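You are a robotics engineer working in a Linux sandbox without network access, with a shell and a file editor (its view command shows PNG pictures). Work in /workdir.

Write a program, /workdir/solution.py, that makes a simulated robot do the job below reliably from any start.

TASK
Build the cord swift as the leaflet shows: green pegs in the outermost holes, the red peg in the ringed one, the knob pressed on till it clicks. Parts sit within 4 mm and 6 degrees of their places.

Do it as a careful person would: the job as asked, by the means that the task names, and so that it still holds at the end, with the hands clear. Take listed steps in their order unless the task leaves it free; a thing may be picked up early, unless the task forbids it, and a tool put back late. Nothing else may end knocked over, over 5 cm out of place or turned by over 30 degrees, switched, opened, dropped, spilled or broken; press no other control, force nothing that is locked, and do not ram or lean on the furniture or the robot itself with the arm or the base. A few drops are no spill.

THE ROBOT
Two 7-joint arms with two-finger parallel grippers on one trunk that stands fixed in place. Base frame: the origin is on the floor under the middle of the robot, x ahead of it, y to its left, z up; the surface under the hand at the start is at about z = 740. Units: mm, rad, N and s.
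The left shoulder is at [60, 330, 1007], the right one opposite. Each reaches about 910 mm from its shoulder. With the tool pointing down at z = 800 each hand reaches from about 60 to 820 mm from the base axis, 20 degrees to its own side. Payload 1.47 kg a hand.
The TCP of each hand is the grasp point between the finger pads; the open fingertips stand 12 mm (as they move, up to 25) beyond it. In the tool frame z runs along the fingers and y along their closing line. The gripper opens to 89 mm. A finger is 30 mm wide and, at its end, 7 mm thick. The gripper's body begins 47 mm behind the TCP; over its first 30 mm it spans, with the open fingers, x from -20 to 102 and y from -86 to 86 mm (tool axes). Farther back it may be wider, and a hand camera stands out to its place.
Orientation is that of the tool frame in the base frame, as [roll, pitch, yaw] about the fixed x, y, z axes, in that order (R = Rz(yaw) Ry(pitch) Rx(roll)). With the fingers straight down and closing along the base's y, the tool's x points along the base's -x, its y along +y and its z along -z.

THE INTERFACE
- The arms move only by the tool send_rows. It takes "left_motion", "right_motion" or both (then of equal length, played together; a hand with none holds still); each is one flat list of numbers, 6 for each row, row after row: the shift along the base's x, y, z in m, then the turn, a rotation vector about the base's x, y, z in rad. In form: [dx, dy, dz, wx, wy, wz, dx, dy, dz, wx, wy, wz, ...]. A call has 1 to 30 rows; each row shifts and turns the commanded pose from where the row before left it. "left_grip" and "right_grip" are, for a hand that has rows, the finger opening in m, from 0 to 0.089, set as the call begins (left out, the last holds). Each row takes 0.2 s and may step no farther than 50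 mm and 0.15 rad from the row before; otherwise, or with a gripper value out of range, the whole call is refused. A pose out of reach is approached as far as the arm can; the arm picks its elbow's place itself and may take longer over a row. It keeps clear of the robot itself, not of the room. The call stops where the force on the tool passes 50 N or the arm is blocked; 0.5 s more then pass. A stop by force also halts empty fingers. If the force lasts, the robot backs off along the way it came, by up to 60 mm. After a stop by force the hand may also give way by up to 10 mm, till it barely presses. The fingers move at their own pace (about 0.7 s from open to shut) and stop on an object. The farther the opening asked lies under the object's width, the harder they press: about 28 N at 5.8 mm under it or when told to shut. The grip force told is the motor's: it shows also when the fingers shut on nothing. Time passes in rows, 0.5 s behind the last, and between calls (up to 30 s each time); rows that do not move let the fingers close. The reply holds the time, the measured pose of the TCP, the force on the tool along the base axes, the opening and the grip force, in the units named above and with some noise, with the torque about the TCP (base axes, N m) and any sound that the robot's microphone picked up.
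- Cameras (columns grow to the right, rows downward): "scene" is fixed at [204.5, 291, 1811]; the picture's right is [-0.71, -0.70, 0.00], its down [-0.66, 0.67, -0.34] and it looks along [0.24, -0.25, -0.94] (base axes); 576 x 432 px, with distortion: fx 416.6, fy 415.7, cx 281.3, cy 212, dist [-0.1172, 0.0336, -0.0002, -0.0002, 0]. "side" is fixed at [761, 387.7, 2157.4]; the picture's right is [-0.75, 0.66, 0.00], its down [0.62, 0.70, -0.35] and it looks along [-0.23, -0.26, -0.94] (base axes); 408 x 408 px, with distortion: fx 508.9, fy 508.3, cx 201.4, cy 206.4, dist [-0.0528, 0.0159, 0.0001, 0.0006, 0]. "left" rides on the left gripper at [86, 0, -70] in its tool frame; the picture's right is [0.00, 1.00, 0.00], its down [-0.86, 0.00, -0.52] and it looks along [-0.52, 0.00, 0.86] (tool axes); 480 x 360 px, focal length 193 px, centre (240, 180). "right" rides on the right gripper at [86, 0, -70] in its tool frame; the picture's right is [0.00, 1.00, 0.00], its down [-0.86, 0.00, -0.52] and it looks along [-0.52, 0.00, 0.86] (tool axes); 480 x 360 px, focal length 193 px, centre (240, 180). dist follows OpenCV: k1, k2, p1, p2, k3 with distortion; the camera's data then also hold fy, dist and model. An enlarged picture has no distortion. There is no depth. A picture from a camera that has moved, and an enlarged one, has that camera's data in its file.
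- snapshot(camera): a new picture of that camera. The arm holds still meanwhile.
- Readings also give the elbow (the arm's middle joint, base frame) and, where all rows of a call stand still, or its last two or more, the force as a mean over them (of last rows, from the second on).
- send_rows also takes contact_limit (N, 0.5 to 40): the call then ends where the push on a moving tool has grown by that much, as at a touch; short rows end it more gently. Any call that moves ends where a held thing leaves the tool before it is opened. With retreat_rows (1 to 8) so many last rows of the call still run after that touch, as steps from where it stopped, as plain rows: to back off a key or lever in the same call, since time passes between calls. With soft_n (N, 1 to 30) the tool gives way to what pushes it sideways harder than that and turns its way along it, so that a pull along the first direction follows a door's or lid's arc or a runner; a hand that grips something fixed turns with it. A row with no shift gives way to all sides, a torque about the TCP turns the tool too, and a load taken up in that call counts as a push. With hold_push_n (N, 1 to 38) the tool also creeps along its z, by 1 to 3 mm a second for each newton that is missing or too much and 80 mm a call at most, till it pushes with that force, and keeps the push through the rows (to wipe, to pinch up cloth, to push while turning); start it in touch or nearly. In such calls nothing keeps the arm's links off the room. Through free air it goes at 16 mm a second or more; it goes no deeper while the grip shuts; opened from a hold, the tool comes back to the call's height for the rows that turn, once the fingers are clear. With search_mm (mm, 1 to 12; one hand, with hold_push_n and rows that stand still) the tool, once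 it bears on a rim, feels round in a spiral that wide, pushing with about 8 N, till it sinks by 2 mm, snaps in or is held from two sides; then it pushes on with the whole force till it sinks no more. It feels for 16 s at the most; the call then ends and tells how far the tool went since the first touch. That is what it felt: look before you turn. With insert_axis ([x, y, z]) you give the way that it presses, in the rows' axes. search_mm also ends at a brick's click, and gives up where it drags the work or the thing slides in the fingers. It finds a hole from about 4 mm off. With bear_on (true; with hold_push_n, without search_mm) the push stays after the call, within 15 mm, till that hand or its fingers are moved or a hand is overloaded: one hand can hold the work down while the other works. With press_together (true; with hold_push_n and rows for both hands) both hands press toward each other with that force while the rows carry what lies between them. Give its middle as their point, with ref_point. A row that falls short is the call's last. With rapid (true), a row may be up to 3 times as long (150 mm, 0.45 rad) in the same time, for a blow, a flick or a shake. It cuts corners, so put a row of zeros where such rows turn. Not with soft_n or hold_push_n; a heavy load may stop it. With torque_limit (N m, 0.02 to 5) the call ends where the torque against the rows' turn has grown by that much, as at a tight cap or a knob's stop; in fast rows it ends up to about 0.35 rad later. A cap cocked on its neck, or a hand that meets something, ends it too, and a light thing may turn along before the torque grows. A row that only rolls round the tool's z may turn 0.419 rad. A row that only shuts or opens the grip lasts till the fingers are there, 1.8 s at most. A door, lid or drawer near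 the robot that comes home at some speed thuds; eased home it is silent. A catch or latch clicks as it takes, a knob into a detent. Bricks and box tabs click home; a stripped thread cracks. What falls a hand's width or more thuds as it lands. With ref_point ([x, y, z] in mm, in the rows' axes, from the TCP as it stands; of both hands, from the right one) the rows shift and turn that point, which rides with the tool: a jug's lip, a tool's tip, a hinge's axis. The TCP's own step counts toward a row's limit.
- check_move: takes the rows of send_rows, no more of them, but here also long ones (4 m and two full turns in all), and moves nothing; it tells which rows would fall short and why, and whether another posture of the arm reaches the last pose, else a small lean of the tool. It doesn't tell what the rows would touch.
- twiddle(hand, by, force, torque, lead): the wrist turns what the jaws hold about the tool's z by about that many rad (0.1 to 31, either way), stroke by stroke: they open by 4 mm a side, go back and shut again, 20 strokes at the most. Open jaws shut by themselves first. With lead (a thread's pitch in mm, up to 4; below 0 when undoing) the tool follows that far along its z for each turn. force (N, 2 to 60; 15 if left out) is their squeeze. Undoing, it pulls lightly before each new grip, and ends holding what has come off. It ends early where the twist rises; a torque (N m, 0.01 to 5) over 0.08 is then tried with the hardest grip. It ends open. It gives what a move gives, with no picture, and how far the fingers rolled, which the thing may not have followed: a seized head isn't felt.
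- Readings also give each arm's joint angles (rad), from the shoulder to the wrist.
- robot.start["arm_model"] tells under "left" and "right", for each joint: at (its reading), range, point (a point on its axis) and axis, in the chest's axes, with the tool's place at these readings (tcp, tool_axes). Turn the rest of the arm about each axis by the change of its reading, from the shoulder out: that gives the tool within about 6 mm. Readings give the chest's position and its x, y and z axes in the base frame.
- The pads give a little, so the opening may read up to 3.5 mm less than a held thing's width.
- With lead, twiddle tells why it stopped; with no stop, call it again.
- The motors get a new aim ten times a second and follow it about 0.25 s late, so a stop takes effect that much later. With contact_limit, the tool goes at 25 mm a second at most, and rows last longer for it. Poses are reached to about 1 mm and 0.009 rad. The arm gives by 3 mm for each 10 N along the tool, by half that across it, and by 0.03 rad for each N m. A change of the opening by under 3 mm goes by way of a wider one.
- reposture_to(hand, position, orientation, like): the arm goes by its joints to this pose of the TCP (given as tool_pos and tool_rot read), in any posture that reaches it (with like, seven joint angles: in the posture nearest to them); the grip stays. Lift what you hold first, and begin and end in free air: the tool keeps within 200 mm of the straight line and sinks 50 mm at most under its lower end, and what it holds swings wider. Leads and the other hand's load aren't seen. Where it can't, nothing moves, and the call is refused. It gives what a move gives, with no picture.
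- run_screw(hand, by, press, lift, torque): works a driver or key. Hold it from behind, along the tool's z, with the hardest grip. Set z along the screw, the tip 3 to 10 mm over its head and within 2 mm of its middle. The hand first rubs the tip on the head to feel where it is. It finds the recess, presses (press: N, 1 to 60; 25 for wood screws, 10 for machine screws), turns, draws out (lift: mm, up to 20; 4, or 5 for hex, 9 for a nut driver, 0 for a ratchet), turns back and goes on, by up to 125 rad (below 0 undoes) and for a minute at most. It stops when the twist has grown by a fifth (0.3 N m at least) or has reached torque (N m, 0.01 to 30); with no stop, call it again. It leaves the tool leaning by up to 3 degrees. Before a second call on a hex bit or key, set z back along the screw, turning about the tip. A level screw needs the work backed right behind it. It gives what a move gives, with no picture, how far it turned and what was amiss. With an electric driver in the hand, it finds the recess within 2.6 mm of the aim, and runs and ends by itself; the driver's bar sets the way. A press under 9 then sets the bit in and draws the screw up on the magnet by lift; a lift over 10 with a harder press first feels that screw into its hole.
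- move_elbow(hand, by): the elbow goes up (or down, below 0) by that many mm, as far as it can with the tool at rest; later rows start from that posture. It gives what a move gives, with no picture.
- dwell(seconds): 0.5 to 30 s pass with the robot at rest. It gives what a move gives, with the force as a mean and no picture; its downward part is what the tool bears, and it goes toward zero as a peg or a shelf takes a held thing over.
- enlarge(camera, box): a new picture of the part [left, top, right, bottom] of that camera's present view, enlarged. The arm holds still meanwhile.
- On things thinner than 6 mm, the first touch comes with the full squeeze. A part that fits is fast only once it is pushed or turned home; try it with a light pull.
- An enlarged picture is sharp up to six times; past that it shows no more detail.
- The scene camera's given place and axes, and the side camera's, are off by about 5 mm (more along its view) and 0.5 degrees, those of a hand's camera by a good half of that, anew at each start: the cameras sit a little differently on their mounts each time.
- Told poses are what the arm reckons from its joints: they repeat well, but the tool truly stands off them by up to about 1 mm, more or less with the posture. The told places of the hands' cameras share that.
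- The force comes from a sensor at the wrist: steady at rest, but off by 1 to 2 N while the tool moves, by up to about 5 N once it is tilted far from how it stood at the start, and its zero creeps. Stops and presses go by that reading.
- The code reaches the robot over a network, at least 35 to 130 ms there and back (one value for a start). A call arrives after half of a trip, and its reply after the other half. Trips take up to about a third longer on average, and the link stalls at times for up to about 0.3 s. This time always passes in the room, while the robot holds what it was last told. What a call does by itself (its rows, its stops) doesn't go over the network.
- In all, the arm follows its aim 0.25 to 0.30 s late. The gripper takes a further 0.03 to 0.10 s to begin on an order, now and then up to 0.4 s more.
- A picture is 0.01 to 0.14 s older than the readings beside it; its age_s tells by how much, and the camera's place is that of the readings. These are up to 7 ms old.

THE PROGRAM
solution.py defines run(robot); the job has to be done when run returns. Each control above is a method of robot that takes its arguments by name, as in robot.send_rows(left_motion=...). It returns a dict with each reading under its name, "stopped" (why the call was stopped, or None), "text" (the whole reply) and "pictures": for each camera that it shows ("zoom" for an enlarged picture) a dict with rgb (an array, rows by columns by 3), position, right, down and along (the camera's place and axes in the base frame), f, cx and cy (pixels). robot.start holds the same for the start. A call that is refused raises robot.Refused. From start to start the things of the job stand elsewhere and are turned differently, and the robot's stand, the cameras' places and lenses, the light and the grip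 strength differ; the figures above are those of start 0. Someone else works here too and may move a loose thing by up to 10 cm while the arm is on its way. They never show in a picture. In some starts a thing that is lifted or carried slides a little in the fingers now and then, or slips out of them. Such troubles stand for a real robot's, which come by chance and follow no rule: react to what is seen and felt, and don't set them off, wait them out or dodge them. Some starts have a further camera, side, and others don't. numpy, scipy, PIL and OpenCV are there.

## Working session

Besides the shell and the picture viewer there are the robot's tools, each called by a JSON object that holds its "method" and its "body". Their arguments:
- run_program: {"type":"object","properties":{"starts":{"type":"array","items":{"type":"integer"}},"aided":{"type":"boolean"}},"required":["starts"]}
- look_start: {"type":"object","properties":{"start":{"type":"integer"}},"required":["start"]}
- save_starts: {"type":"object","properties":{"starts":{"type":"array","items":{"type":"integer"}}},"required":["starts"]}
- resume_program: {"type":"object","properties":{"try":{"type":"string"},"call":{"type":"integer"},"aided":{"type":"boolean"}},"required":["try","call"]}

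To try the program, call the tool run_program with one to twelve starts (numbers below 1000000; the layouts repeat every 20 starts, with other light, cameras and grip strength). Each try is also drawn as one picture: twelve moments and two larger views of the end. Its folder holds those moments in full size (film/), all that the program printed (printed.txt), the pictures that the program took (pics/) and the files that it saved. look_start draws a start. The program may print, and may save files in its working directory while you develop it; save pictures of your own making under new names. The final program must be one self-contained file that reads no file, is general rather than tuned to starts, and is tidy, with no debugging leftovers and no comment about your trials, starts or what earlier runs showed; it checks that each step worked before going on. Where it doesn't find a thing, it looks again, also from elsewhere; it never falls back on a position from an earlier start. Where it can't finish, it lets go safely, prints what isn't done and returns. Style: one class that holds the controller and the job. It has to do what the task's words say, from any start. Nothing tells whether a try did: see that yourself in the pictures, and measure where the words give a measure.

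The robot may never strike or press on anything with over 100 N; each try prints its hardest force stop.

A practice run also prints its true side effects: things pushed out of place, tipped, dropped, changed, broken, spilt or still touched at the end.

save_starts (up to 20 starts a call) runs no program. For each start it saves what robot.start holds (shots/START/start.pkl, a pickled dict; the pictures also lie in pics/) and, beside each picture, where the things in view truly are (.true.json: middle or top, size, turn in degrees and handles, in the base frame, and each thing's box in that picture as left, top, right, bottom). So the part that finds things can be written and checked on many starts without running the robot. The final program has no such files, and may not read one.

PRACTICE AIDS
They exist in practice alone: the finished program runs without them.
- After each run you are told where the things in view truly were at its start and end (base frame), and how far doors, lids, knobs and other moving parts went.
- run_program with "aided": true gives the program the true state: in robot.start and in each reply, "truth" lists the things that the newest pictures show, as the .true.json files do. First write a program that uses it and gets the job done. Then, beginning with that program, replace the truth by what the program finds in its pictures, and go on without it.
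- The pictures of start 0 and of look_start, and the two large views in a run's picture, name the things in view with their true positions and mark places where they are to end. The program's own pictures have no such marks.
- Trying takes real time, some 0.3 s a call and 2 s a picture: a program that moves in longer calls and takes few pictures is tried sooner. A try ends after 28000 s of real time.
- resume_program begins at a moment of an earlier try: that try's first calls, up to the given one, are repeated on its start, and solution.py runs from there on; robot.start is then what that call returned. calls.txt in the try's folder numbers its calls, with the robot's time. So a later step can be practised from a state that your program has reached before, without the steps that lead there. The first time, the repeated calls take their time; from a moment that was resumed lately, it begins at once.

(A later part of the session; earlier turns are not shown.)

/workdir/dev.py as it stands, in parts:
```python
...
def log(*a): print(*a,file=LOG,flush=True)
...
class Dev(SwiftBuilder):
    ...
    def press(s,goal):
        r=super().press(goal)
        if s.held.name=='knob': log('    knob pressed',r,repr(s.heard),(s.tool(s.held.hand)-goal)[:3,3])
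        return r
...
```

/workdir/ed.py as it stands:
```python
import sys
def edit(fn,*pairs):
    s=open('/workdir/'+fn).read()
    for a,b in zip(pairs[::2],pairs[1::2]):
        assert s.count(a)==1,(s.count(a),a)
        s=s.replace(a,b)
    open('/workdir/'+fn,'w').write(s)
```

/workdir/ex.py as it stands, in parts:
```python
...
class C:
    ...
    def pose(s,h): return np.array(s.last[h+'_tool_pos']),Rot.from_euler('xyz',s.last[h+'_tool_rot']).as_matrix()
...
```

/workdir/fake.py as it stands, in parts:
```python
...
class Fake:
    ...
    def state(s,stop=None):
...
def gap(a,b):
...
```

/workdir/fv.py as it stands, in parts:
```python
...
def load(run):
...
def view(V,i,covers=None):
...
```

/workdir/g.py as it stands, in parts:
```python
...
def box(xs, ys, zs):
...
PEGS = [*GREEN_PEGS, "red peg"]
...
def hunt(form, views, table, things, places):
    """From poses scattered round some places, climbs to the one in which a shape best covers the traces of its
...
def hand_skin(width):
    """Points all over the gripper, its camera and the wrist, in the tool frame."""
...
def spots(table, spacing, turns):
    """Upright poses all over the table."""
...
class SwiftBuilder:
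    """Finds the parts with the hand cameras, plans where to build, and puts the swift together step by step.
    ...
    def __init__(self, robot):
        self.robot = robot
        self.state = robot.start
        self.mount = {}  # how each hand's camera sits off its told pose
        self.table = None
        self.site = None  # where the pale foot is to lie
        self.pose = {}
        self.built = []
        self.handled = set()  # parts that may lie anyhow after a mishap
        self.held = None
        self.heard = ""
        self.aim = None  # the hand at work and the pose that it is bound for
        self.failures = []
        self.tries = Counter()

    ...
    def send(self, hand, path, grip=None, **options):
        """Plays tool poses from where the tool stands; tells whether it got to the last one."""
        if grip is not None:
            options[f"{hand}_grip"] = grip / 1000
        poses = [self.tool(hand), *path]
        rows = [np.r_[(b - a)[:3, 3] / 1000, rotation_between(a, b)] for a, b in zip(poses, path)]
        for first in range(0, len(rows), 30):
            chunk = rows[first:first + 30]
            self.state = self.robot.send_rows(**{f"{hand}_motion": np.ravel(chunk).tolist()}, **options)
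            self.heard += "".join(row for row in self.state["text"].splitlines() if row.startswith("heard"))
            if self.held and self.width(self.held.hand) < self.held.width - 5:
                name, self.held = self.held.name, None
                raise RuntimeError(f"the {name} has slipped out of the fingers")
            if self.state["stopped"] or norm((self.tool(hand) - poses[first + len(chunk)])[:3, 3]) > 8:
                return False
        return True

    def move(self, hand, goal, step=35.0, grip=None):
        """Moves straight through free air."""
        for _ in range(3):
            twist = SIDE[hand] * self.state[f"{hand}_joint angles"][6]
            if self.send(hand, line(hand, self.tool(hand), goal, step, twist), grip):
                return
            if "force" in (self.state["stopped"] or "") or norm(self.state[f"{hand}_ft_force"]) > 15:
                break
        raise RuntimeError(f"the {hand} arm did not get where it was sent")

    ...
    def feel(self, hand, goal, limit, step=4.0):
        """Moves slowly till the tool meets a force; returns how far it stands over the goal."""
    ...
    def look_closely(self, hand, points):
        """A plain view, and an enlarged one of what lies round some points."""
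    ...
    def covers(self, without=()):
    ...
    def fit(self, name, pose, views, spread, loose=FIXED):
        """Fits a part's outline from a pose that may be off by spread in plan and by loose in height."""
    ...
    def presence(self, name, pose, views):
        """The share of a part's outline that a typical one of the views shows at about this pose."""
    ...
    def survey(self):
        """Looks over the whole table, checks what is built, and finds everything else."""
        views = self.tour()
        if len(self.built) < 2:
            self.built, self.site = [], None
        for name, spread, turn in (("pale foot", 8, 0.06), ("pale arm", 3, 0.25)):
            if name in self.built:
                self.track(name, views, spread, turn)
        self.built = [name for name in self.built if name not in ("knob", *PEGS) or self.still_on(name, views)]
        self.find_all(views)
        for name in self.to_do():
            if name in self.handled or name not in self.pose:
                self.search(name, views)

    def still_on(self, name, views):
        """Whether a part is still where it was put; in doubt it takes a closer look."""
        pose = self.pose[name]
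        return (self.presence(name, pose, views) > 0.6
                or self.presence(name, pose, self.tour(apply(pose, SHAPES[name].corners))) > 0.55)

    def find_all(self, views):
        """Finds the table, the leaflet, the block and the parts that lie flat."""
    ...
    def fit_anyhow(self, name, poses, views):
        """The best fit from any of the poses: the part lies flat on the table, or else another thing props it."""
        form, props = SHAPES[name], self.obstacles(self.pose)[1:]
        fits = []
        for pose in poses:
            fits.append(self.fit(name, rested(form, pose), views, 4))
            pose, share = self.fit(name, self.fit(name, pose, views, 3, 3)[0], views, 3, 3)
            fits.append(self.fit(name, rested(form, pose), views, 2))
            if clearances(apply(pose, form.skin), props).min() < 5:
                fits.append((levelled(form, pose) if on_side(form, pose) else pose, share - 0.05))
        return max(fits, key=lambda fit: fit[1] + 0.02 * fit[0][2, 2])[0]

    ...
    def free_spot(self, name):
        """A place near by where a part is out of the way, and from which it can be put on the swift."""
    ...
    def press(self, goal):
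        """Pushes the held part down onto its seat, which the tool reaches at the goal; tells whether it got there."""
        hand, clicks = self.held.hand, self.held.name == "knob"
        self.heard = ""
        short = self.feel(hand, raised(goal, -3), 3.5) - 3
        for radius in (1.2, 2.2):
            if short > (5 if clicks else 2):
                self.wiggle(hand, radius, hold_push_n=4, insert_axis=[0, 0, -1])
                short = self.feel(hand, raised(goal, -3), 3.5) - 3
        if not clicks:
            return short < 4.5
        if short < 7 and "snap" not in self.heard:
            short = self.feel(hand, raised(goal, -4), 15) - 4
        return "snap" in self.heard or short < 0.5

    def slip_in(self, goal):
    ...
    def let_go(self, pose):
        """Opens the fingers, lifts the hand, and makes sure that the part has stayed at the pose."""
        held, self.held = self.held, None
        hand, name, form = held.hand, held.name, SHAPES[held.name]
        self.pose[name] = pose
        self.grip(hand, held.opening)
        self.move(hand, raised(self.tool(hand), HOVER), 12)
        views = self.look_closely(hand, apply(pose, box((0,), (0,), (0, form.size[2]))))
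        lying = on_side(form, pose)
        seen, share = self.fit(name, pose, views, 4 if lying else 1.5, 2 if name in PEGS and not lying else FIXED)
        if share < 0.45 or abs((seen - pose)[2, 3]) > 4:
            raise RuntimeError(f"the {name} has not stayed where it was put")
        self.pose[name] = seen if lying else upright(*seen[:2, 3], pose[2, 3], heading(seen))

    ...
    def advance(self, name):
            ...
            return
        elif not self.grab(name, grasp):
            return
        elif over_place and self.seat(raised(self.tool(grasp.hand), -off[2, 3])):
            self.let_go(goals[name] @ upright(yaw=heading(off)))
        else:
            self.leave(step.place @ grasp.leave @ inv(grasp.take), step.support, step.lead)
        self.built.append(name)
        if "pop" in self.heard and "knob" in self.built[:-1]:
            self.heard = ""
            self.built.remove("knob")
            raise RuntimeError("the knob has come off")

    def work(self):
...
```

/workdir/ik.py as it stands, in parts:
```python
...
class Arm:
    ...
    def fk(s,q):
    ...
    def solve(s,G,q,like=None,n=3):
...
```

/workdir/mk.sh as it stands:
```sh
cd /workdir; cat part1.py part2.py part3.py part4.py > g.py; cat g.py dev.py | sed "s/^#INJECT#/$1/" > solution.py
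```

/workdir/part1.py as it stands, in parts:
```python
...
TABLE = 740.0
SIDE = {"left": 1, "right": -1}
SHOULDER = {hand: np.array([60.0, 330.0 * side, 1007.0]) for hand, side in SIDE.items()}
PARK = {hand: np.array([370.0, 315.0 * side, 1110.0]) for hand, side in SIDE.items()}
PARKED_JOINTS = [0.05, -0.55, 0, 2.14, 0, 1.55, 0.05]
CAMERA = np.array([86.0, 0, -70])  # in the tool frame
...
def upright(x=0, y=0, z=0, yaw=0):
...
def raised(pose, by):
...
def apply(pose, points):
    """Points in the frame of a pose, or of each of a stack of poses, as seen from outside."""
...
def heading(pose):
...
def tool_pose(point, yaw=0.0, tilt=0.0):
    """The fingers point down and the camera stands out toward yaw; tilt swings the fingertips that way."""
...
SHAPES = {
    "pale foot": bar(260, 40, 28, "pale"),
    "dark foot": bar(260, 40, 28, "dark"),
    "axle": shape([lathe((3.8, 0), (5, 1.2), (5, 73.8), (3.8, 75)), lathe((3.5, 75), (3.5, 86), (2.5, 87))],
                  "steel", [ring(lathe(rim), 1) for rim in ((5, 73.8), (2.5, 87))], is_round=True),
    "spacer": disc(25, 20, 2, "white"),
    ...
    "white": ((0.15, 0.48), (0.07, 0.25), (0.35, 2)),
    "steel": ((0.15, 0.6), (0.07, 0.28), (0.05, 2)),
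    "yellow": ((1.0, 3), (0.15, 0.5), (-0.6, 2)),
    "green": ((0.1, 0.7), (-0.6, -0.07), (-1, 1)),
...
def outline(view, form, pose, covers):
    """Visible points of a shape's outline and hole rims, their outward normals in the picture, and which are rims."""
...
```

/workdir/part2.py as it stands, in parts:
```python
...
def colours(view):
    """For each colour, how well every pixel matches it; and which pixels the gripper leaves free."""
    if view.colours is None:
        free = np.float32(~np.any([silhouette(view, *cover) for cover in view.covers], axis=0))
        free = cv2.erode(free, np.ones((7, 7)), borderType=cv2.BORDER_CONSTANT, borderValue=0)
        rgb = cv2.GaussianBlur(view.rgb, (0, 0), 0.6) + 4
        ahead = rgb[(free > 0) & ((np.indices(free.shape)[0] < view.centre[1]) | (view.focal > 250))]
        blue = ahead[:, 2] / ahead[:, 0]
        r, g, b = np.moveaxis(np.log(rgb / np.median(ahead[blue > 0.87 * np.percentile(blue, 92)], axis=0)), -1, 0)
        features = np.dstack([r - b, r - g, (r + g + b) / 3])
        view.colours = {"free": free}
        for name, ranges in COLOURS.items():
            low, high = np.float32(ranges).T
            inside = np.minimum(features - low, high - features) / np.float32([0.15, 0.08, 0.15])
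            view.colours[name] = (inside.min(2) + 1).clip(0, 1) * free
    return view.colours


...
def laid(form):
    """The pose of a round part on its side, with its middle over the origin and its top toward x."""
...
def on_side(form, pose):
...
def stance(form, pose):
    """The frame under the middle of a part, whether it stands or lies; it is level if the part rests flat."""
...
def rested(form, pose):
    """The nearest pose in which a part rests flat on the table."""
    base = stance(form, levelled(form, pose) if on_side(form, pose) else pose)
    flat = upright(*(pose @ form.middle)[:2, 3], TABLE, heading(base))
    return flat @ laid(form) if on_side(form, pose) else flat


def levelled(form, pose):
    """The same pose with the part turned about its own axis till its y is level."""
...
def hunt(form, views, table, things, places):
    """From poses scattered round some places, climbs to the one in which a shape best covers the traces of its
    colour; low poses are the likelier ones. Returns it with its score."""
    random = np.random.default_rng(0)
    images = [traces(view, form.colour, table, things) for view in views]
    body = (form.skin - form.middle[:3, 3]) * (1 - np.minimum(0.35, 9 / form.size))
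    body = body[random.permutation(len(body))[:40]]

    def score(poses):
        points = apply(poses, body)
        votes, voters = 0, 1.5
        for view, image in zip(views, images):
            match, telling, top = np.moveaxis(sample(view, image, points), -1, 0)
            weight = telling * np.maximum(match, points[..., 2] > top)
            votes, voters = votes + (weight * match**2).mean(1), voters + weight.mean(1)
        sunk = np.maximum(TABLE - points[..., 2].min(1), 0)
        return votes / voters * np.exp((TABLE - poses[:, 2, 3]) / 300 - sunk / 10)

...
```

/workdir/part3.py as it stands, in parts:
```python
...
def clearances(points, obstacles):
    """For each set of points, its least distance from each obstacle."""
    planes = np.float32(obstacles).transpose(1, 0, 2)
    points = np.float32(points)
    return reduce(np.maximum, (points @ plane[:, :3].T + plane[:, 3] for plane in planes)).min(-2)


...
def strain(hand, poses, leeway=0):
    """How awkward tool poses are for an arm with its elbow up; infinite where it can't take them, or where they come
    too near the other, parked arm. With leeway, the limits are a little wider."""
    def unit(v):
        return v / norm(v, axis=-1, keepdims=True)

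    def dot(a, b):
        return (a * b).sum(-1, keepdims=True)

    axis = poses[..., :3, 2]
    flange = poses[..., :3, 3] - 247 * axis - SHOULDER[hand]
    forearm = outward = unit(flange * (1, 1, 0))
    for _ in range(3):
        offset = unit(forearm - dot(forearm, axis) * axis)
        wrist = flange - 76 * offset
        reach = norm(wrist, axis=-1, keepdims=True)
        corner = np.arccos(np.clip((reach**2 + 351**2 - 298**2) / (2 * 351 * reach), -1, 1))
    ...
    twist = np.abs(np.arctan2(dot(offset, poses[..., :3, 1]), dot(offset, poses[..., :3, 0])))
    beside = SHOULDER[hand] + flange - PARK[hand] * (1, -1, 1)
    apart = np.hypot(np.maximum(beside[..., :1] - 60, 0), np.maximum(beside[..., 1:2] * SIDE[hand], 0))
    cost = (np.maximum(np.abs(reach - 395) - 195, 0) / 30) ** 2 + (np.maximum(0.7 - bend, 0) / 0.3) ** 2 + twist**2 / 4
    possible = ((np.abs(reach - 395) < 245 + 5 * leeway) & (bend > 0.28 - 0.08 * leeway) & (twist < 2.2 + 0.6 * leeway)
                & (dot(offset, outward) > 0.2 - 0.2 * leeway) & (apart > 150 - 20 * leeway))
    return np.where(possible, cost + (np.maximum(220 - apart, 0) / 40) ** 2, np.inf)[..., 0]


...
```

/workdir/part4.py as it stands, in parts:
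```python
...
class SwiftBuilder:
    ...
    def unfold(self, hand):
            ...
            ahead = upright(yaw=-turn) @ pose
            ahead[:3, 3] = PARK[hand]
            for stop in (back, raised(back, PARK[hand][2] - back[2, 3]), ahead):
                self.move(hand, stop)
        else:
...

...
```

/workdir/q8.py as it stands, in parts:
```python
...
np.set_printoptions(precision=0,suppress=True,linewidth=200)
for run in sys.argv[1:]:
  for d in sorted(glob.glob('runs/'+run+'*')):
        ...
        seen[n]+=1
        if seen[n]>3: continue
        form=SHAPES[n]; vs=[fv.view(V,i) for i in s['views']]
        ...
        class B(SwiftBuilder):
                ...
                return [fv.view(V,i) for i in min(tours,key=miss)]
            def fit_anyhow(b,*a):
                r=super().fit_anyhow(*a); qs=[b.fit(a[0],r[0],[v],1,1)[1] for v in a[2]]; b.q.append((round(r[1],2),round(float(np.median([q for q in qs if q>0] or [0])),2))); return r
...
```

View /workdir/v/a.png

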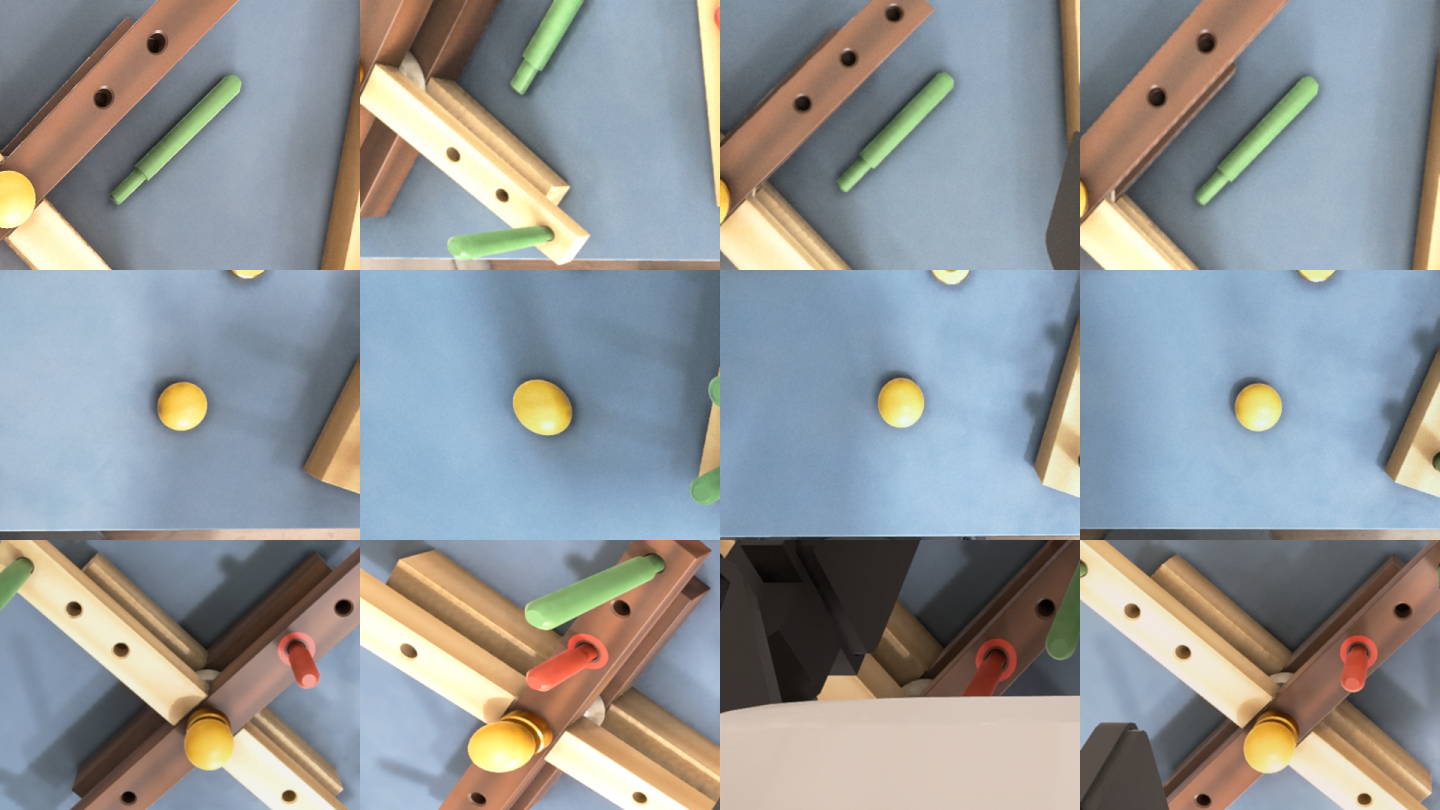

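```bash
cd /workdir && cat t7.py fake.py | head -150; sed -n 1,60p ik.py
```

```text
# planner + kinematics dry run
from fake import *; import sys,time
np.set_printoptions(precision=2,suppress=True,linewidth=200)
class Dry(SwiftBuilder):
    def upthrust(s,h): return 0
    def fit(s,n,p,*a): return p,1
    def track(s,*a): return 1
    def look_at_load(s,*a): return []
    def look_closely(s,*a): return [0,0]
    def look(s,*a): return 0
    def settled(s,n,p,v): return p
    def grab(s,n,g):
        s.robot.obj=SHAPES[n].size[1]; s.robot.tag=n; s.out+=f" {n[0]}{n.split()[-1][:2]}:{g.hand[0]}{g.cost:.0f}"; return super().grab(n,g)
    def shift(s,n,spot): s.out+=' MOVE'; super().shift(n,spot)
    def park(s,h):
        k=len(s.robot.rec); super().park(h)
        for r in s.robot.rec[k:]:
            if r.kind=='rp': s.pc=min(s.pc,clearances(apply(r.T,hand_skin(round(r.w))),s.obstacles(s.pose)).min())
def make(n):
    R=Fake(n); B=Dry(R); B.out=''; B.pc=999; B.table,B.pose=pickle.load(open(f'v/scene{n%20}.pkl','rb'))
    for h in SIDE: B.unfold(h); B.park(h); B.mount[h]=np.eye(4)
    R.rec=[]; R.rps=0
    return B
def report(B):
    R=B.robot; wall=B.table.pose[1,3]+B.table.size[1]/2
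    r=min((r for r in R.rec if r.h=='left'),key=lambda r:wall-r.P[3,1],default=R.rec[0]); aa=min(R.rec[::2],key=lambda r:gap(spine(r.T,r.P),spine(r.To,r.Po)))
    return f"elbow {wall-r.P[3,1]:.0f}({r.tag[:7]} {r.kind}) arms {gap(spine(aa.T,aa.P),spine(aa.To,aa.Po)):.0f} park {B.pc:.0f} q3 {max(abs(r.q[2]) for r in R.rec):.1f} q5 {max(abs(r.q[4]) for r in R.rec):.1f} q7 {max(abs(r.q[6]) for r in R.rec):.1f} rp {R.rps} short {[r.tag for r in R.rec if r.kind=='short']}"
if __name__=='__main__':
  for n in map(int,sys.argv[1:]):
    B=make(n)
    try:
        B.tour()
        while B.to_do(): B.advance(B.to_do()[0])
        B.stand_clear()
    except RuntimeError as e: B.out+=' FAIL '+str(e)
    print(n,report(B),B.out if 'FAIL' in B.out else '',flush=True)
# kinematic stand-in for the robot: tracks clearances
import pickle,numpy as np,g as G
from g import *
from ik import Arm
class Fake:
    class Refused(Exception): pass
    def __init__(s,n):
        S=pickle.load(open(f'shots/{n}/start.pkl','rb')); s.A={h:Arm(S['arm_model'][h]) for h in SIDE}; s.w={h:88.7 for h in SIDE}; s.rec=[]; s.calls=0; s.tag=''; s.rps=0; s.obj=0; s.start=s.state()
    def state(s,stop=None):
        d=dict(text='',stopped=stop,clock=0); s.calls+=1
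        for h,A in s.A.items():
            T,P,_=A.fk(A.q); d.update({h+'_tool_pos':T[:3,3],h+'_tool_rot':Rotation.from_matrix(T[:3,:3]).as_euler('xyz'),h+'_width':s.w[h],h+'_ft_force':[0,0,0],h+'_joint angles':list(A.q),h+'_elbow':P[3]})
        return d
    def note(s,h,q,kind):
        T,P,_=s.A[h].fk(q); o='left' if h=='right' else 'right'; To,Po,_=s.A[o].fk(s.A[o].q)
        s.rec.append(SimpleNamespace(h=h,q=q.copy(),T=T,P=P,To=To,Po=Po,w=s.w[h],kind=kind,tag=s.tag,call=s.calls))
    def send_rows(s,**k):
        h='left' if 'left_motion' in k else 'right'; A=s.A[h]; T=A.fk(A.q)[0]
        if h+'_grip' in k: s.w[h]=k[h+'_grip']*1000 or s.obj
        for r in np.reshape(k[h+'_motion'],(-1,6)):
            assert norm(r[:3])<=.05 and norm(r[3:])<=.15,r
            p=T[:3,3]+r[:3]*1000; T=frame((0,0,0),r[3:])@T; T[:3,3]=p; q0=A.q.copy()
            A.play([T])
            if norm((A.fk(A.q)[0]-T)[:3,3])>3 or (A.q<A.rng[:,0]).any() or (A.q>A.rng[:,1]).any(): A.q=q0; s.note(h,A.q,'short'); break
            s.note(h,A.q,'row')
        return s.state()
    def reposture_to(s,hand,position,orientation,like):
        A=s.A[hand]; T=frame(position); T[:3,:3]=Rotation.from_euler('xyz',orientation).as_matrix(); like=np.array(like)
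        q=A.solve(T,A.solve(T,like,like,12)); s.rps+=1
        for t in np.linspace(.1,1,10): s.note(hand,A.q+(q-A.q)*t,'rp')
        A.q=q; return s.state()
def gap(a,b):
    from scipy.spatial import cKDTree
    return cKDTree(a).query(b)[0].min()
def spine(T,P): return np.vstack([np.linspace(a,b,8) for a,b in zip([P[3],P[5],P[6]],[P[5],P[6],T[:3,3]])])
# offline model of the arm's controller: min-norm IK
import numpy as np
from g import frame,inv,rotation_between,norm
class Arm:
    def __init__(s,m,chest=(0,0,1007)):
        s.at=np.array(m['at']); s.p=np.array(m['point'])+chest; s.a=np.array(m['axis']); s.a/=norm(s.a,axis=1)[:,None]; s.rng=np.array(m['range'])
        s.T=frame(np.array(m['tcp'])+chest); s.T[:3,:3]=np.array(m['tool_axes']).T; s.q=s.at.copy()
    def fk(s,q):
        R=frame(np.zeros((7,3)),s.a*(q-s.at)[:,None]); R[:,:3,3]=s.p-np.einsum('nij,nj->ni',R[:,:3,:3],s.p)
        M=np.eye(4); P=[];A=[]
        for i in range(7): P.append(M[:3,:3]@s.p[i]+M[:3,3]); A.append(M[:3,:3]@s.a[i]); M=M@R[i]
        return M@s.T,np.array(P),np.array(A)
    def solve(s,G,q,like=None,n=3):
        for _ in range(n):
            T,P,A=s.fk(q); J=np.c_[np.cross(A,T[:3,3]-P)/1000,A].T; e=np.r_[(G-T)[:3,3]/1000,rotation_between(T,G)]
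            Jp=J.T@inv(J@J.T+1e-5*np.eye(6)); d=Jp@e
            if like is not None: d=d+.5*(np.eye(7)-Jp@J)@(like-q)
            q=q+d*min(1,.3/abs(d).max())
        return q
    def play(s,path):
        out=[]
        for G in path:
            T=s.fk(s.q)[0]; r=rotation_between(T,G)
            for t in (.34,.67,1):
                H=frame((0,0,0),r*t)@T; H[:3,3]=T[:3,3]+(G-T)[:3,3]*t; s.q=s.solve(H,s.q,n=2)
            out.append((s.q.copy(),s.fk(s.q)[1]))
        return out
if __name__=='__main__':
    import pickle; np.set_printoptions(precision=2,suppress=True,linewidth=200)
    for run in ('017','018'):
        M,L=pickle.load(open(f'runs/{run}_start18/x.pkl','rb')); E=[]
        for a,b in zip(L,L[1:]):
            h=b.get('h','left')
            if b['tag']=='go' and a.get('h','left')==h:
                A=Arm(M[h]); A.q=a['q'].copy(); q,P=A.play(b['path'])[-1]; E.append((norm(P[3]-b['el']),abs(q-b['q']).max(),abs(a['q']-b['q'])[2]))
        print(np.array(E).T)
```

```bash
cd /workdir && python - <<'E'
from fake import *
np.set_printoptions(precision=2,suppress=True,linewidth=200)
R=Fake(100)
for z in (1110,1180,1220):
  for h in SIDE:
    A=R.A[h]; like=np.array(PARKED_JOINTS,float); T=tool_pose((370,315*SIDE[h],z)); q=A.solve(T,A.solve(T,like,like,12)); print(z,h,q,A.fk(q)[1][3])
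E
python - <<'E'
from ed import edit
edit('t7.py','''    return f"elbow''','''    hg=min(gap(apply(r.T,hand_skin(round(r.w))),apply(r.To,hand_skin(89))) for r in sorted(R.rec,key=lambda r:norm((r.T-r.To)[:3,3]))[:40])
    return f"hands {hg:.0f} elbow''')
E
(python t7.py 114 110 104 108 > /tmp/a.txt & python t7.py 113 103 119 115 > /tmp/b.txt; wait); cat /tmp/a.txt /tmp/b.txt
```

```text
1110 left [ 0.05 -0.55 -0.    2.14 -0.    1.56  0.05] [ -48.86  335.47 1283.96]
1110 right [ 0.05 -0.55 -0.    2.14 -0.    1.56  0.05] [ -49.08 -335.48 1283.87]
1180 left [ 0.05 -0.48 -0.    1.88 -0.    1.75  0.05] [ -29.17  334.5  1290.93]
1180 right [ 0.05 -0.48 -0.    1.88 -0.    1.75  0.05] [ -29.38 -334.51 1290.86]
1220 left [ 0.05 -0.42 -0.    1.71 -0.    1.86  0.05] [ -12.07  333.64 1295.75]
1220 right [ 0.05 -0.42 -0.    1.71 -0.    1.86  0.05] [ -12.29 -333.66 1295.7 ]
114 hands 2 elbow 264(pale ar row) arms 165 park 55 q3 0.7 q5 0.6 q7 1.4 rp 19 short [] 
110 hands 57 elbow 246(pale ar row) arms 201 park 50 q3 0.7 q5 0.6 q7 1.6 rp 12 short [] 
104 hands 38 elbow 209(dark ar row) arms 204 park 74 q3 0.5 q5 0.6 q7 1.4 rp 8 short [] 
108 hands 103 elbow 229(pale ar row) arms 249 park 78 q3 1.0 q5 0.6 q7 2.0 rp 13 short [] 
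113 hands 32 elbow 265(pale ar row) arms 180 park 55 q3 0.4 q5 0.6 q7 1.4 rp 11 short [] 
103 hands 54 elbow 223(pale ar row) arms 205 park 41 q3 0.6 q5 0.6 q7 1.5 rp 15 short [] 
119 hands 60 elbow 229(pale ar row) arms 225 park 61 q3 0.5 q5 0.6 q7 1.4 rp 13 short [] 
115 hands 34 elbow 208(pale ar row) arms 190 park 71 q3 0.5 q5 0.7 q7 1.7 rp 17 short [] 
```

```bash
cd /workdir && python - <<'E'
from ed import edit
edit('part1.py','315.0 * side, 1110.0]','315.0 * side, 1220.0]','[0.05, -0.55, 0, 2.14, 0, 1.55, 0.05]','[0.05, -0.42, 0, 1.71, 0, 1.86, 0.05]')
edit('part4.py','''            ahead[:3, 3] = PARK[hand]
            for stop in (back, raised(back, PARK[hand][2] - back[2, 3]), ahead):''','''            ahead[:3, 3] = 370, 315 * side, 1110
            for stop in (back, raised(back, 1110 - back[2, 3]), ahead):''')
E
sh mk.sh; (python t7.py $(seq 100 109) > /tmp/a.txt & python t7.py $(seq 110 119) > /tmp/b.txt; wait); cat /tmp/a.txt /tmp/b.txt
```

```text
100 hands 58 elbow 240(dark fo row) arms 216 park 79 q3 0.4 q5 0.6 q7 1.6 rp 13 short [] 
101 hands 127 elbow 235(pale ar row) arms 277 park 80 q3 0.4 q5 0.6 q7 1.6 rp 9 short [] 
102 hands 67 elbow 254(dark fo row) arms 240 park 29 q3 0.5 q5 0.6 q7 1.6 rp 15 short [] 
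103 hands 62 elbow 223(pale ar row) arms 225 park 43 q3 0.6 q5 0.6 q7 1.5 rp 15 short [] 
104 hands 38 elbow 209(dark ar row) arms 220 park 71 q3 0.5 q5 0.6 q7 1.4 rp 8 short [] 
105 hands 94 elbow 142(pale ar row) arms 258 park 70 q3 0.5 q5 0.6 q7 1.3 rp 15 short [] 
106 hands 83 elbow 260(dark fo row) arms 237 park 46 q3 0.6 q5 0.6 q7 1.7 rp 12 short [] 
107 hands 114 elbow 144(collar row) arms 279 park 64 q3 0.5 q5 0.6 q7 1.2 rp 13 short [] 
108 hands 103 elbow 228(pale ar row) arms 272 park 76 q3 1.0 q5 0.6 q7 2.0 rp 13 short [] 
109 hands 114 elbow 188(pale ar row) arms 253 park 66 q3 0.5 q5 0.6 q7 0.9 rp 14 short [] 
110 hands 74 elbow 246(pale ar row) arms 222 park 60 q3 0.7 q5 0.6 q7 1.6 rp 12 short [] 
111 hands 32 elbow 239(pale ar row) arms 194 park 31 q3 0.4 q5 0.6 q7 2.0 rp 14 short [] 
112 hands 68 elbow 275(pale ar row) arms 210 park 49 q3 0.7 q5 0.6 q7 1.6 rp 16 short [] 
113 hands 61 elbow 265(pale ar row) arms 204 park 64 q3 0.4 q5 0.6 q7 1.4 rp 11 short [] 
114 hands 47 elbow 264(pale ar row) arms 200 park 68 q3 0.7 q5 0.6 q7 1.4 rp 19 short [] 
115 hands 58 elbow 208(pale ar row) arms 221 park 73 q3 0.5 q5 0.7 q7 1.7 rp 17 short [] 
116 hands 119 elbow 143(spacer row) arms 262 park 65 q3 0.5 q5 0.6 q7 1.2 rp 12 short [] 
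117 hands 96 elbow 223(dark fo row) arms 235 park 80 q3 0.7 q5 0.7 q7 1.9 rp 13 short [] 
118 hands 53 elbow 250(dark ar row) arms 248 park 36 q3 0.6 q5 0.6 q7 1.6 rp 14 short [] 
119 hands 61 elbow 229(pale ar row) arms 260 park 58 q3 0.5 q5 0.6 q7 1.4 rp 14 short [] 
```

```bash
cd /workdir && python - <<'E'
from ed import edit
edit('part3.py','''    beside = SHOULDER[hand] + flange - PARK[hand] * (1, -1, 1)
    apart = np.hypot(np.maximum(beside[..., :1] - 60, 0), np.maximum(beside[..., 1:2] * SIDE[hand], 0))
''','''    beside = np.array([flange, flange + 100 * axis]) + SHOULDER[hand] - PARK[hand] * (1, -1, 1)
    apart = np.hypot(np.maximum(beside[..., :1] - 60, 0), np.maximum(beside[..., 1:2] * SIDE[hand], 0)).min(0)
''','(apart > 150 - 20 * leeway)','(apart > 150 - 15 * leeway)')
edit('part1.py','''    "steel": ((0.15, 0.6), (0.07, 0.28), (0.05, 2)),
''','')
edit('part2.py','''        view.colours = {"free": free}
''','''        # Steel mirrors what is round it, so it shows only as a streak that is lighter or darker.
        grey = rgb.mean(2).clip(0, 255)
        streak = np.log(grey / cv2.medianBlur(np.uint8(grey), 2 * round(view.focal / 24) + 1))
        view.colours = {"free": free, "steel": np.abs(streak / 0.22).clip(0, 1) * free}
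''')
E
sh mk.sh; grep -l "SEARCH axle" runs/*/log.txt; for r in 016_start11 024_start201 024_start202 024_start203 024_start204; do python q5.py $r | grep axle; done; python q5.py 024_start204 1 >/dev/null
```

```text
runs/015_start12/log.txt
runs/016_start11/log.txt
runs/024_start201/log.txt
runs/024_start202/log.txt
runs/024_start203/log.txt
runs/024_start204/log.txt
1 axle 1.7 ([558, 119, 750], 91, 0.48) ([573, 45, 780], 15, 0.46) close ([562, 118, 747], 90, 0.23) truth [([700.0, -256.0, 792.0], 0)]
1 axle 2.2 ([715, -234, 749], 96, 0.65) ([582, -18, 747], 96, 0.51) close ([714, -232, 746], 88, 0.72) truth [([718.0, -235.0, 745.0], 90)]
3 axle 2.2 ([634, 19, 746], 90, 0.55) ([525, 123, 745], 89, 0.52) close ([634, 21, 747], 90, 0.26) truth [([718.0, -280.0, 792.0], 0)]
1 axle 2.0 ([541, -39, 747], 91, 0.48) ([616, 27, 781], 8, 0.47) close ([524, -58, 778], 21, 0.19) truth [([678.0, -133.0, 784.0], 0)]
1 axle 2.0 ([528, -89, 745], 91, 0.54) ([603, 384, 746], 90, 0.47) close ([510, -66, 776], 30, 0.18) truth [([589.0, -224.0, 784.0], 0)]
3 axle 1.9 ([524, -82, 747], 91, 0.54) ([449, 50, 745], 91, 0.47) close ([527, -87, 746], 90, 0.45) truth [([589.0, -224.0, 784.0], 0)]
5 axle 2.0 ([522, -79, 746], 88, 0.52) ([602, 382, 748], 90, 0.5) close ([464, -93, 778], 27, 0.2) truth [([589.0, -224.0, 784.0], 0)]
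7 axle 2.1 ([521, -77, 745], 90, 0.52) ([600, 384, 746], 89, 0.51) close ([471, -92, 783], 31, 0.21) truth [([589.0, -224.0, 784.0], 0)]
```

View /workdir/v/a.png

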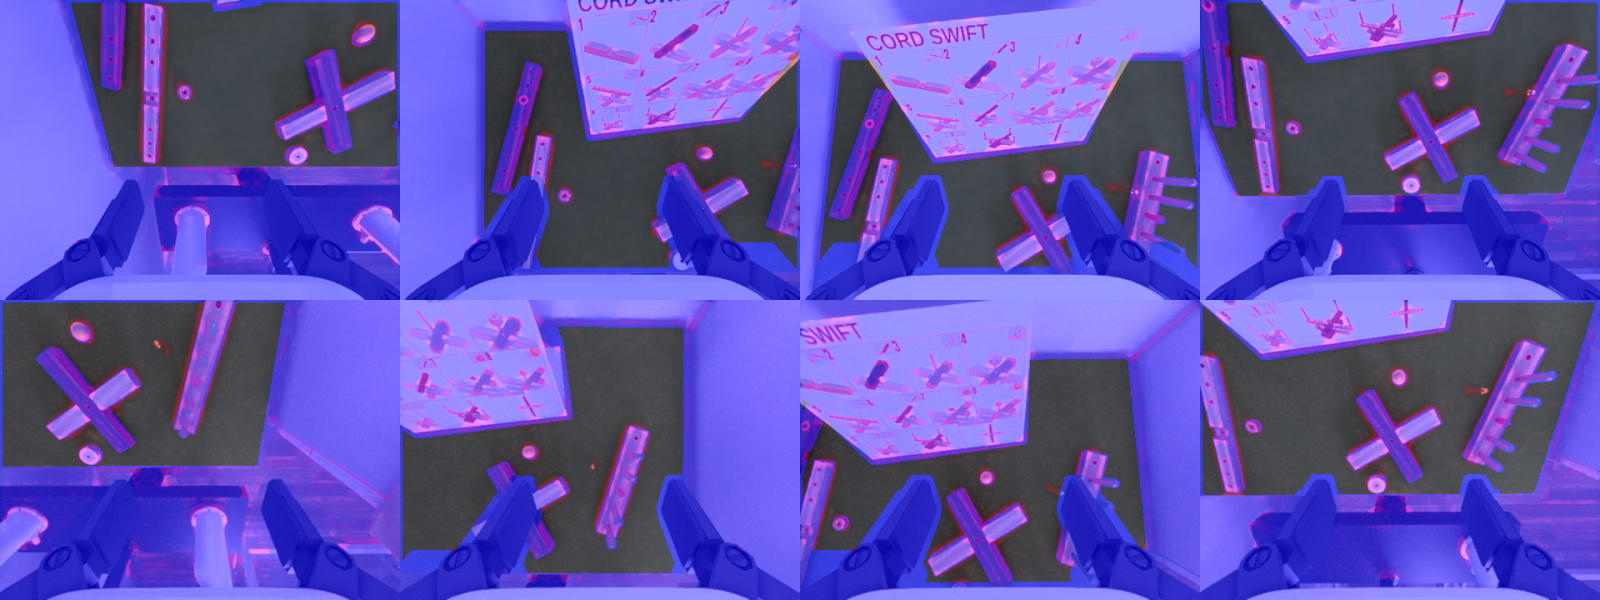

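```bash
cd /workdir && python - <<'E'
from ed import edit
edit('part2.py','''        # Steel mirrors what is round it, so it shows only as a streak that is lighter or darker.
''','''        # Steel has no colour of its own; it shows as a light streak where it mirrors the ceiling.
''','np.abs(streak / 0.22).clip(0, 1) * free','(streak / 0.35).clip(0, 1) * free',
'''        points = apply(poses, body)
        votes, voters = 0, 1.5
''','''        points = apply(poses, body)
        showing = np.where(dull, 1 - poses[:, 2, 2:3] ** 2, 1)
        showing /= showing.mean(1, keepdims=True)
        votes, voters = 0, 1.5
''','''weight = telling * np.maximum(match, points[..., 2] > top)''','''weight = showing * telling * np.maximum(match, points[..., 2] > top)''',
'''    body = body[random.permutation(len(body))[:40]]
''','''    body = body[random.permutation(len(body))[:40]]
    dull = (body[:, 2] < 25) & (form.colour == "steel")  # upright steel shines only at its top
''')
E
sh mk.sh; for r in 016_start11 024_start201 024_start202 024_start203 024_start204; do python q5.py $r | grep axle; done
```

```text
1 axle 2.4 ([709, -262, 790], 19, 0.12) ([1001, 498, 779], 133, 0.11) close ([699, -265, 793], 13, 0.1) truth [([700.0, -256.0, 792.0], 0)]
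1 axle 2.0 ([717, -233, 747], 93, 0.49) ([681, -221, 794], 3, 0.05) close ([718, -235, 745], 91, 0.43) truth [([718.0, -235.0, 745.0], 90)]
3 axle 1.9 ([447, -16, 775], 147, 0.12) ([1077, -210, 778], 53, 0.09) close ([556, -36, 754], 84, 0.0) truth [([718.0, -280.0, 792.0], 0)]
1 axle 2.4 ([678, -138, 784], 9, 0.3) ([849, 400, 809], 55, 0.1) close ([681, -155, 840], 16, 0.0) truth [([678.0, -133.0, 784.0], 0)]
1 axle 2.4 ([589, -226, 783], 1, 0.25) ([772, -144, 816], 21, 0.09) close ([594, -217, 781], 15, 0.18) truth [([589.0, -224.0, 784.0], 0)]
3 axle 2.2 ([589, -226, 785], 2, 0.28) ([819, -165, 859], 51, 0.14) close ([589, -225, 788], 2, 0.25) truth [([589.0, -224.0, 784.0], 0)]
5 axle 2.2 ([589, -227, 782], 4, 0.24) ([844, -185, 801], 40, 0.1) close ([597, -216, 786], 20, 0.16) truth [([589.0, -224.0, 784.0], 0)]
7 axle 2.2 ([590, -226, 787], 0, 0.24) ([778, -151, 813], 17, 0.1) close ([594, -215, 779], 16, 0.19) truth [([589.0, -224.0, 784.0], 0)]
```

```bash
cd /workdir && python - <<'E'
from ed import edit
edit('part2.py','''    base = stance(form, levelled(form, pose) if on_side(form, pose) else pose)
    flat = upright(*(pose @ form.middle)[:2, 3], TABLE, heading(base))
    return flat @ laid(form) if on_side(form, pose) else flat
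''','''    if on_side(form, pose):
        return upright(*(pose @ form.middle)[:2, 3], TABLE, heading(stance(form, levelled(form, pose)))) @ laid(form)
    return upright(*(pose @ upright(z=form.size[2]))[:2, 3], TABLE, heading(pose))
''')
E
sh mk.sh; grep -A12 "SEARCH red" runs/024_start210/log.txt | grep -v "truth\|TEXT" | cut -c1-140 | head -24; sed -i 's/^        if seen\[n\]>3: continue/        if seen[n]>2 or (ONLY and ONLY not in n): continue/; s/^for run in sys.argv\[1:\]:/import os; ONLY=os.environ.get("ONLY")\nfor run in sys.argv[1:]:/' q8.py; python - <<'E'
import re
s=open('q8.py').read()
a=s.index('            def fit_anyhow'); b=s.index('        b=B(')
s=s[:a]+'''            def presence(b,n,p,vs):
                r=super().presence(n,p,vs); c=[len(outline(v,SHAPES[n],p,b.covers([n]))[0]) for v in vs]; a=[len(outline(v,SHAPES[n],p,[])[0]) for v in vs]; b.q.append((round(float(r),2),sum(k>=8 for k in c),round(sum(c)/max(sum(a),1),2))); return r
'''+s[b:]
open('q8.py','w').write(s)
E
(ONLY=axle python q8.py 016 024 > /tmp/a.txt & ONLY=red python q8.py 016 024 > /tmp/b.txt; wait); cat /tmp/a.txt /tmp/b.txt
```

```text
SEARCH red peg #461 snap 3
    fit#148 red peg q=0.46 d=[-0.5  0.  -1.8] r=[-5.   1.1  0.9] mid=[ 381.  -231.5  776.1] yaw=3.4 lean=5
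    fit#149 red peg q=0.69 d=[ 0.9 -0.3  1.9] r=[ -0.6   0.6 -13.5] mid=[433.8 -15.9 825.9] yaw=-58.1 lean=1
    hunt [391.0, 59.0, 762.0] 46 0.37
    hunt [397.0, 53.0, 765.0] 34 0.51
    presence red peg 0.68 829
  FOUND red peg [395.52  45.11 747.  ] [-0.7   0.71  0.  ] 90
  missing []
TROUBLE RuntimeError('there is no free place for the red peg') #487
SURVEY #487
    fit#150 other q=0.61 d=[ 2.1 -0.8  0. ] r=[-0.  -0.   0.1] mid=[375.5  40.4 754. ] yaw=45.1 lean=0
    fit#151 other q=0.63 d=[-2.2  0.7  0. ] r=[-0.  -0.  -0.2] mid=[375.3  40.3 798. ] yaw=45.1 lean=0
--
SEARCH red peg #531 snap 5
    fit#153 red peg q=0.41 d=[-0.3  0.5 -0.2] r=[-2.4  1.4  4.7] mid=[ 381.1 -231.7  777.7] yaw=7.4 lean=3
    fit#154 red peg q=0.74 d=[ 0.9 -0.7  0.8] r=[-0.1  0.4 19.8] mid=[433.2 -16.4 824.8] yaw=-24.9 lean=0
    hunt [413.0, 64.0, 754.0] 69 0.33
    hunt [432.0, -8.0, 821.0] 20 0.43
    presence red peg 0.85 829
  FOUND red peg [433.82 -16.29 824.89] [0.   0.02 1.  ] 1
  missing []
TAKE red peg #557 t=728.2 l p=[ 370.6  314.  1109.9] F=[-1.  -0.6  0.1] w=88.7 cost 0.5 tilt 0.01 yaw -1.03 open 27 at [ 0.  0. 58.]
    fit#155 red peg q=0.59 d=[ 1.3 -1.3 -0.2] r=[  0.4   0.2 -16.4] mid=[434.3 -18.3 824.7] yaw=-45.3 lean=1
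   #564 t=745.8 l p=[434.3 -19.  852.2] F=[-0.6 -0.4  0.7] w=14.1  e=[-0.7 -0.8 -0.8]  
016_start11 1 axle [(0.88, 6, 0.64)] err [ -1.  -0. -10.] lean 179 0 z 792.0 16s
024_start201 1 axle [(0.86, 6, 1.0)] err [1. 0. 0.] lean 90 90 z 745.0 15s
024_start202 3 axle [(0.81, 6, 0.8)] err [-1.  2.  3.] lean 0 0 z 792.0 19s
024_start203 1 axle [(0.75, 6, 1.0)] err [ 0.  0. -0.] lean 0 0 z 784.0 16s
024_start204 1 axle [(0.78, 3, 1.0)] err [ 0.  0. -0.] lean 0 0 z 784.0 10s
024_start204 3 axle [(0.79, 3, 1.0)] err [ 0.  0. -0.] lean 0 0 z 784.0 8s
016_start3 5 red peg [(0.97, 7, 0.92)] err [1. 1. 0.] lean 0 0 z 770.0 12s
016_start3 7 red peg [(1.0, 8, 0.92)] err [1. 1. 0.] lean 0 0 z 770.0 13s
024_start201 7 red peg [(0.88, 6, 0.7)] err [1. 1. 1.] lean 1 0 z 778.0 13s
024_start203 35 red peg [(1.0, 8, 1.0)] err [1. 2. 0.] lean 0 0 z 770.0 14s
024_start208 5 red peg [(0.97, 6, 0.77)] err [-1. -0.  1.] lean 0 0 z 778.0 13s
024_start210 3 red peg [(0.26, 6, 0.54), (0.73, 5, 0.67)] err [ 0. -1.  1.] lean 1 0 z 824.0 15s
024_start210 5 red peg [(0.85, 8, 0.75)] err [-0. -0.  1.] lean 1 0 z 824.0 10s
024_start214 11 red peg [(0.87, 6, 0.69)] err [1. 1. 1.] lean 1 0 z 778.0 10s
```

```bash
cd /workdir && python - <<'E'
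from ed import edit
edit('part4.py','key=lambda fit: fit[1] + 0.02 * fit[0][2, 2])[0]','key=lambda fit: fit[1] + 0.08 * fit[0][2, 2] ** 3)[0]',
'''        self.heard = ""
        self.aim''','''        self.clicked = False  # whether the knob has snapped on
        self.aim''',
'''            self.heard += "".join(row for row in self.state["text"].splitlines() if row.startswith("heard"))
''','''            self.listen()
''',
'''    def move(self, hand, goal, step''','''    def listen(self):
        """Notes whether the knob has snapped on or popped off."""
        heard = "".join(row for row in self.state["text"].splitlines() if row.startswith("heard"))
        if "pop" in heard:
            self.clicked = False
            self.built = [name for name in self.built if name != "knob"]
        elif "snap" in heard:
            self.clicked = True

    def move(self, hand, goal, step''',
'''if name not in ("knob", *PEGS) or self.still_on''','''if name not in PEGS or self.still_on''',
'''Whether a part is still where it was put; in doubt''','''Whether a peg is still where it was put; in doubt''',
'''        self.heard = ""
        short = self.feel''','''        short = self.feel''',
'''        if short < 7 and "snap" not in self.heard:
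            short = self.feel(hand, raised(goal, -4), 15) - 4
        return "snap" in self.heard or short < 0.5
''','''        if short < 7 and not self.clicked:
            short = self.feel(hand, raised(goal, -4), 15) - 4
        return self.clicked or short < 0.5
''',
'''        views = self.look_closely(hand, apply(pose, box((0,), (0,), (0, form.size[2]))))
        lying''','''        if name == "knob" and self.clicked:
            return
        views = self.look_closely(hand, apply(pose, box((0,), (0,), (0, form.size[2]))))
        lying''',
'''        if "pop" in self.heard and "knob" in self.built[:-1]:
            self.heard = ""
            self.built.remove("knob")
            raise RuntimeError("the knob has come off")
''','')
edit('dev.py','repr(s.heard)','s.clicked')
E
sh mk.sh; cat > m1.py <<'E'
import fv,tracemalloc,time,numpy as np,g as G
from g import *
V,F,S=fv.load('024_start204'); s=S[0]; vs=[fv.view(V,i) for i in range(s['view']) if V[i]['focal']<200]
b=SwiftBuilder(SimpleNamespace(start={}))
tracemalloc.start()
def m(n,f):
    tracemalloc.reset_peak(); t=time.time(); r=f(); c,p=tracemalloc.get_traced_memory(); print(n,c>>20,p>>20,round(time.time()-t,1)); return r
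m('find',lambda:b.find_all(vs)); m('site',b.choose_site); m('free',lambda:b.free_spot('dark arm')); m('freepeg',lambda:b.free_spot('red peg'))
things=[(SHAPES[k],p) for k,p in b.pose.items()]
m('hunt',lambda:hunt(SHAPES['red peg'],vs,b.table,things,spots(b.table,15,[0])[:,:3,3]))
print(__import__('resource').getrusage(0).ru_maxrss//1000)
E
python m1.py
```

```text
find 52 257 17.0
site 54 175 20.6
free 56 652 4.3Traceback (most recent call last):
  File "/workdir/m1.py", line 8, in <module>
    m('find',lambda:b.find_all(vs)); m('site',b.choose_site); m('free',lambda:b.free_spot('dark arm')); m('freepeg',lambda:b.free_spot('red peg'))
                                                                                                        ~^^^^^^^^^^^^^^^^^^^^^^^^^^^^^^^^^^^^^^^^^
  File "/workdir/m1.py", line 7, in m
    tracemalloc.reset_peak(); t=time.time(); r=f(); c,p=tracemalloc.get_traced_memory(); print(n,c>>20,p>>20,round(time.time()-t,1)); return r
                                               ~^^
  File "/workdir/m1.py", line 8, in <lambda>
    m('find',lambda:b.find_all(vs)); m('site',b.choose_site); m('free',lambda:b.free_spot('dark arm')); m('freepeg',lambda:b.free_spot('red peg'))
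                                                                                                                           ~~~~~~~~~~~^^^^^^^^^^^
  File "/workdir/g.py", line 1223, in free_spot
    raise RuntimeError(f"there is no free place for the {name}")
RuntimeError: there is no free place for the red peg
```

```bash
cd /workdir && python - <<'E'
from ed import edit
edit('part3.py','''    planes = np.float32(obstacles).transpose(1, 0, 2)
    points = np.float32(points)
''','''    if points.size > 500000:
        return np.concatenate([clearances(half, obstacles) for half in np.array_split(points, 2)])
    planes, points = np.float32(obstacles).transpose(1, 0, 2), np.float32(points)
''')
E
sh mk.sh; sed -i "s/; m('freepeg',lambda:b.free_spot('red peg'))//" m1.py; python m1.py; (python t7.py $(seq 100 109) > /tmp/a.txt & python t7.py $(seq 110 119) > /tmp/b.txt; wait); cat /tmp/a.txt /tmp/b.txt | cut -c1-200
```

```text
find 52 257 15.8
site 54 114 21.2
free 56 170 3.9
hunt 54 87 1.7
476
100 hands 58 elbow 240(dark fo row) arms 216 park 79 q3 0.4 q5 0.6 q7 1.6 rp 13 short [] 
101 hands 127 elbow 235(pale ar row) arms 277 park 80 q3 0.4 q5 0.6 q7 1.6 rp 9 short [] 
102 hands 67 elbow 254(dark fo row) arms 240 park 29 q3 0.5 q5 0.6 q7 1.6 rp 15 short [] 
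103 hands 64 elbow 211(pale ar row) arms 244 park 68 q3 0.6 q5 0.6 q7 2.0 rp 9 short [] 
104 hands 38 elbow 209(dark ar row) arms 220 park 71 q3 0.5 q5 0.6 q7 1.4 rp 8 short [] 
105 hands 94 elbow 142(pale ar row) arms 258 park 70 q3 0.5 q5 0.6 q7 1.3 rp 15 short [] 
106 hands 83 elbow 260(dark fo row) arms 237 park 46 q3 0.6 q5 0.6 q7 1.7 rp 12 short [] 
107 hands 114 elbow 144(collar row) arms 279 park 64 q3 0.5 q5 0.6 q7 1.2 rp 13 short [] 
108 hands 103 elbow 228(pale ar row) arms 272 park 76 q3 1.0 q5 0.6 q7 2.0 rp 13 short [] 
109 hands 114 elbow 188(pale ar row) arms 253 park 66 q3 0.5 q5 0.6 q7 0.9 rp 14 short [] 
110 hands 74 elbow 246(pale ar row) arms 222 park 60 q3 0.7 q5 0.6 q7 1.6 rp 12 short [] 
111 hands 117 elbow 235(pale ar row) arms 305 park 51 q3 0.5 q5 0.6 q7 1.4 rp 12 short [] 
112 hands 68 elbow 275(pale ar row) arms 210 park 49 q3 0.7 q5 0.6 q7 1.6 rp 16 short [] 
113 hands 61 elbow 265(pale ar row) arms 204 park 64 q3 0.4 q5 0.6 q7 1.4 rp 11 short [] 
114 hands 47 elbow 264(pale ar row) arms 200 park 68 q3 0.7 q5 0.6 q7 1.4 rp 19 short [] 
115 hands 57 elbow 208(pale ar row) arms 222 park 73 q3 0.5 q5 0.7 q7 1.7 rp 21 short [] 
116 hands 119 elbow 143(spacer row) arms 262 park 65 q3 0.5 q5 0.6 q7 1.2 rp 12 short [] 
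117 hands 96 elbow 223(dark fo row) arms 235 park 80 q3 0.7 q5 0.7 q7 1.9 rp 13 short [] 
118 hands 53 elbow 250(dark ar row) arms 248 park 36 q3 0.6 q5 0.6 q7 1.6 rp 14 short [] 
119 hands 61 elbow 229(pale ar row) arms 260 park 58 q3 0.5 q5 0.6 q7 1.4 rp 14 short [] 
```

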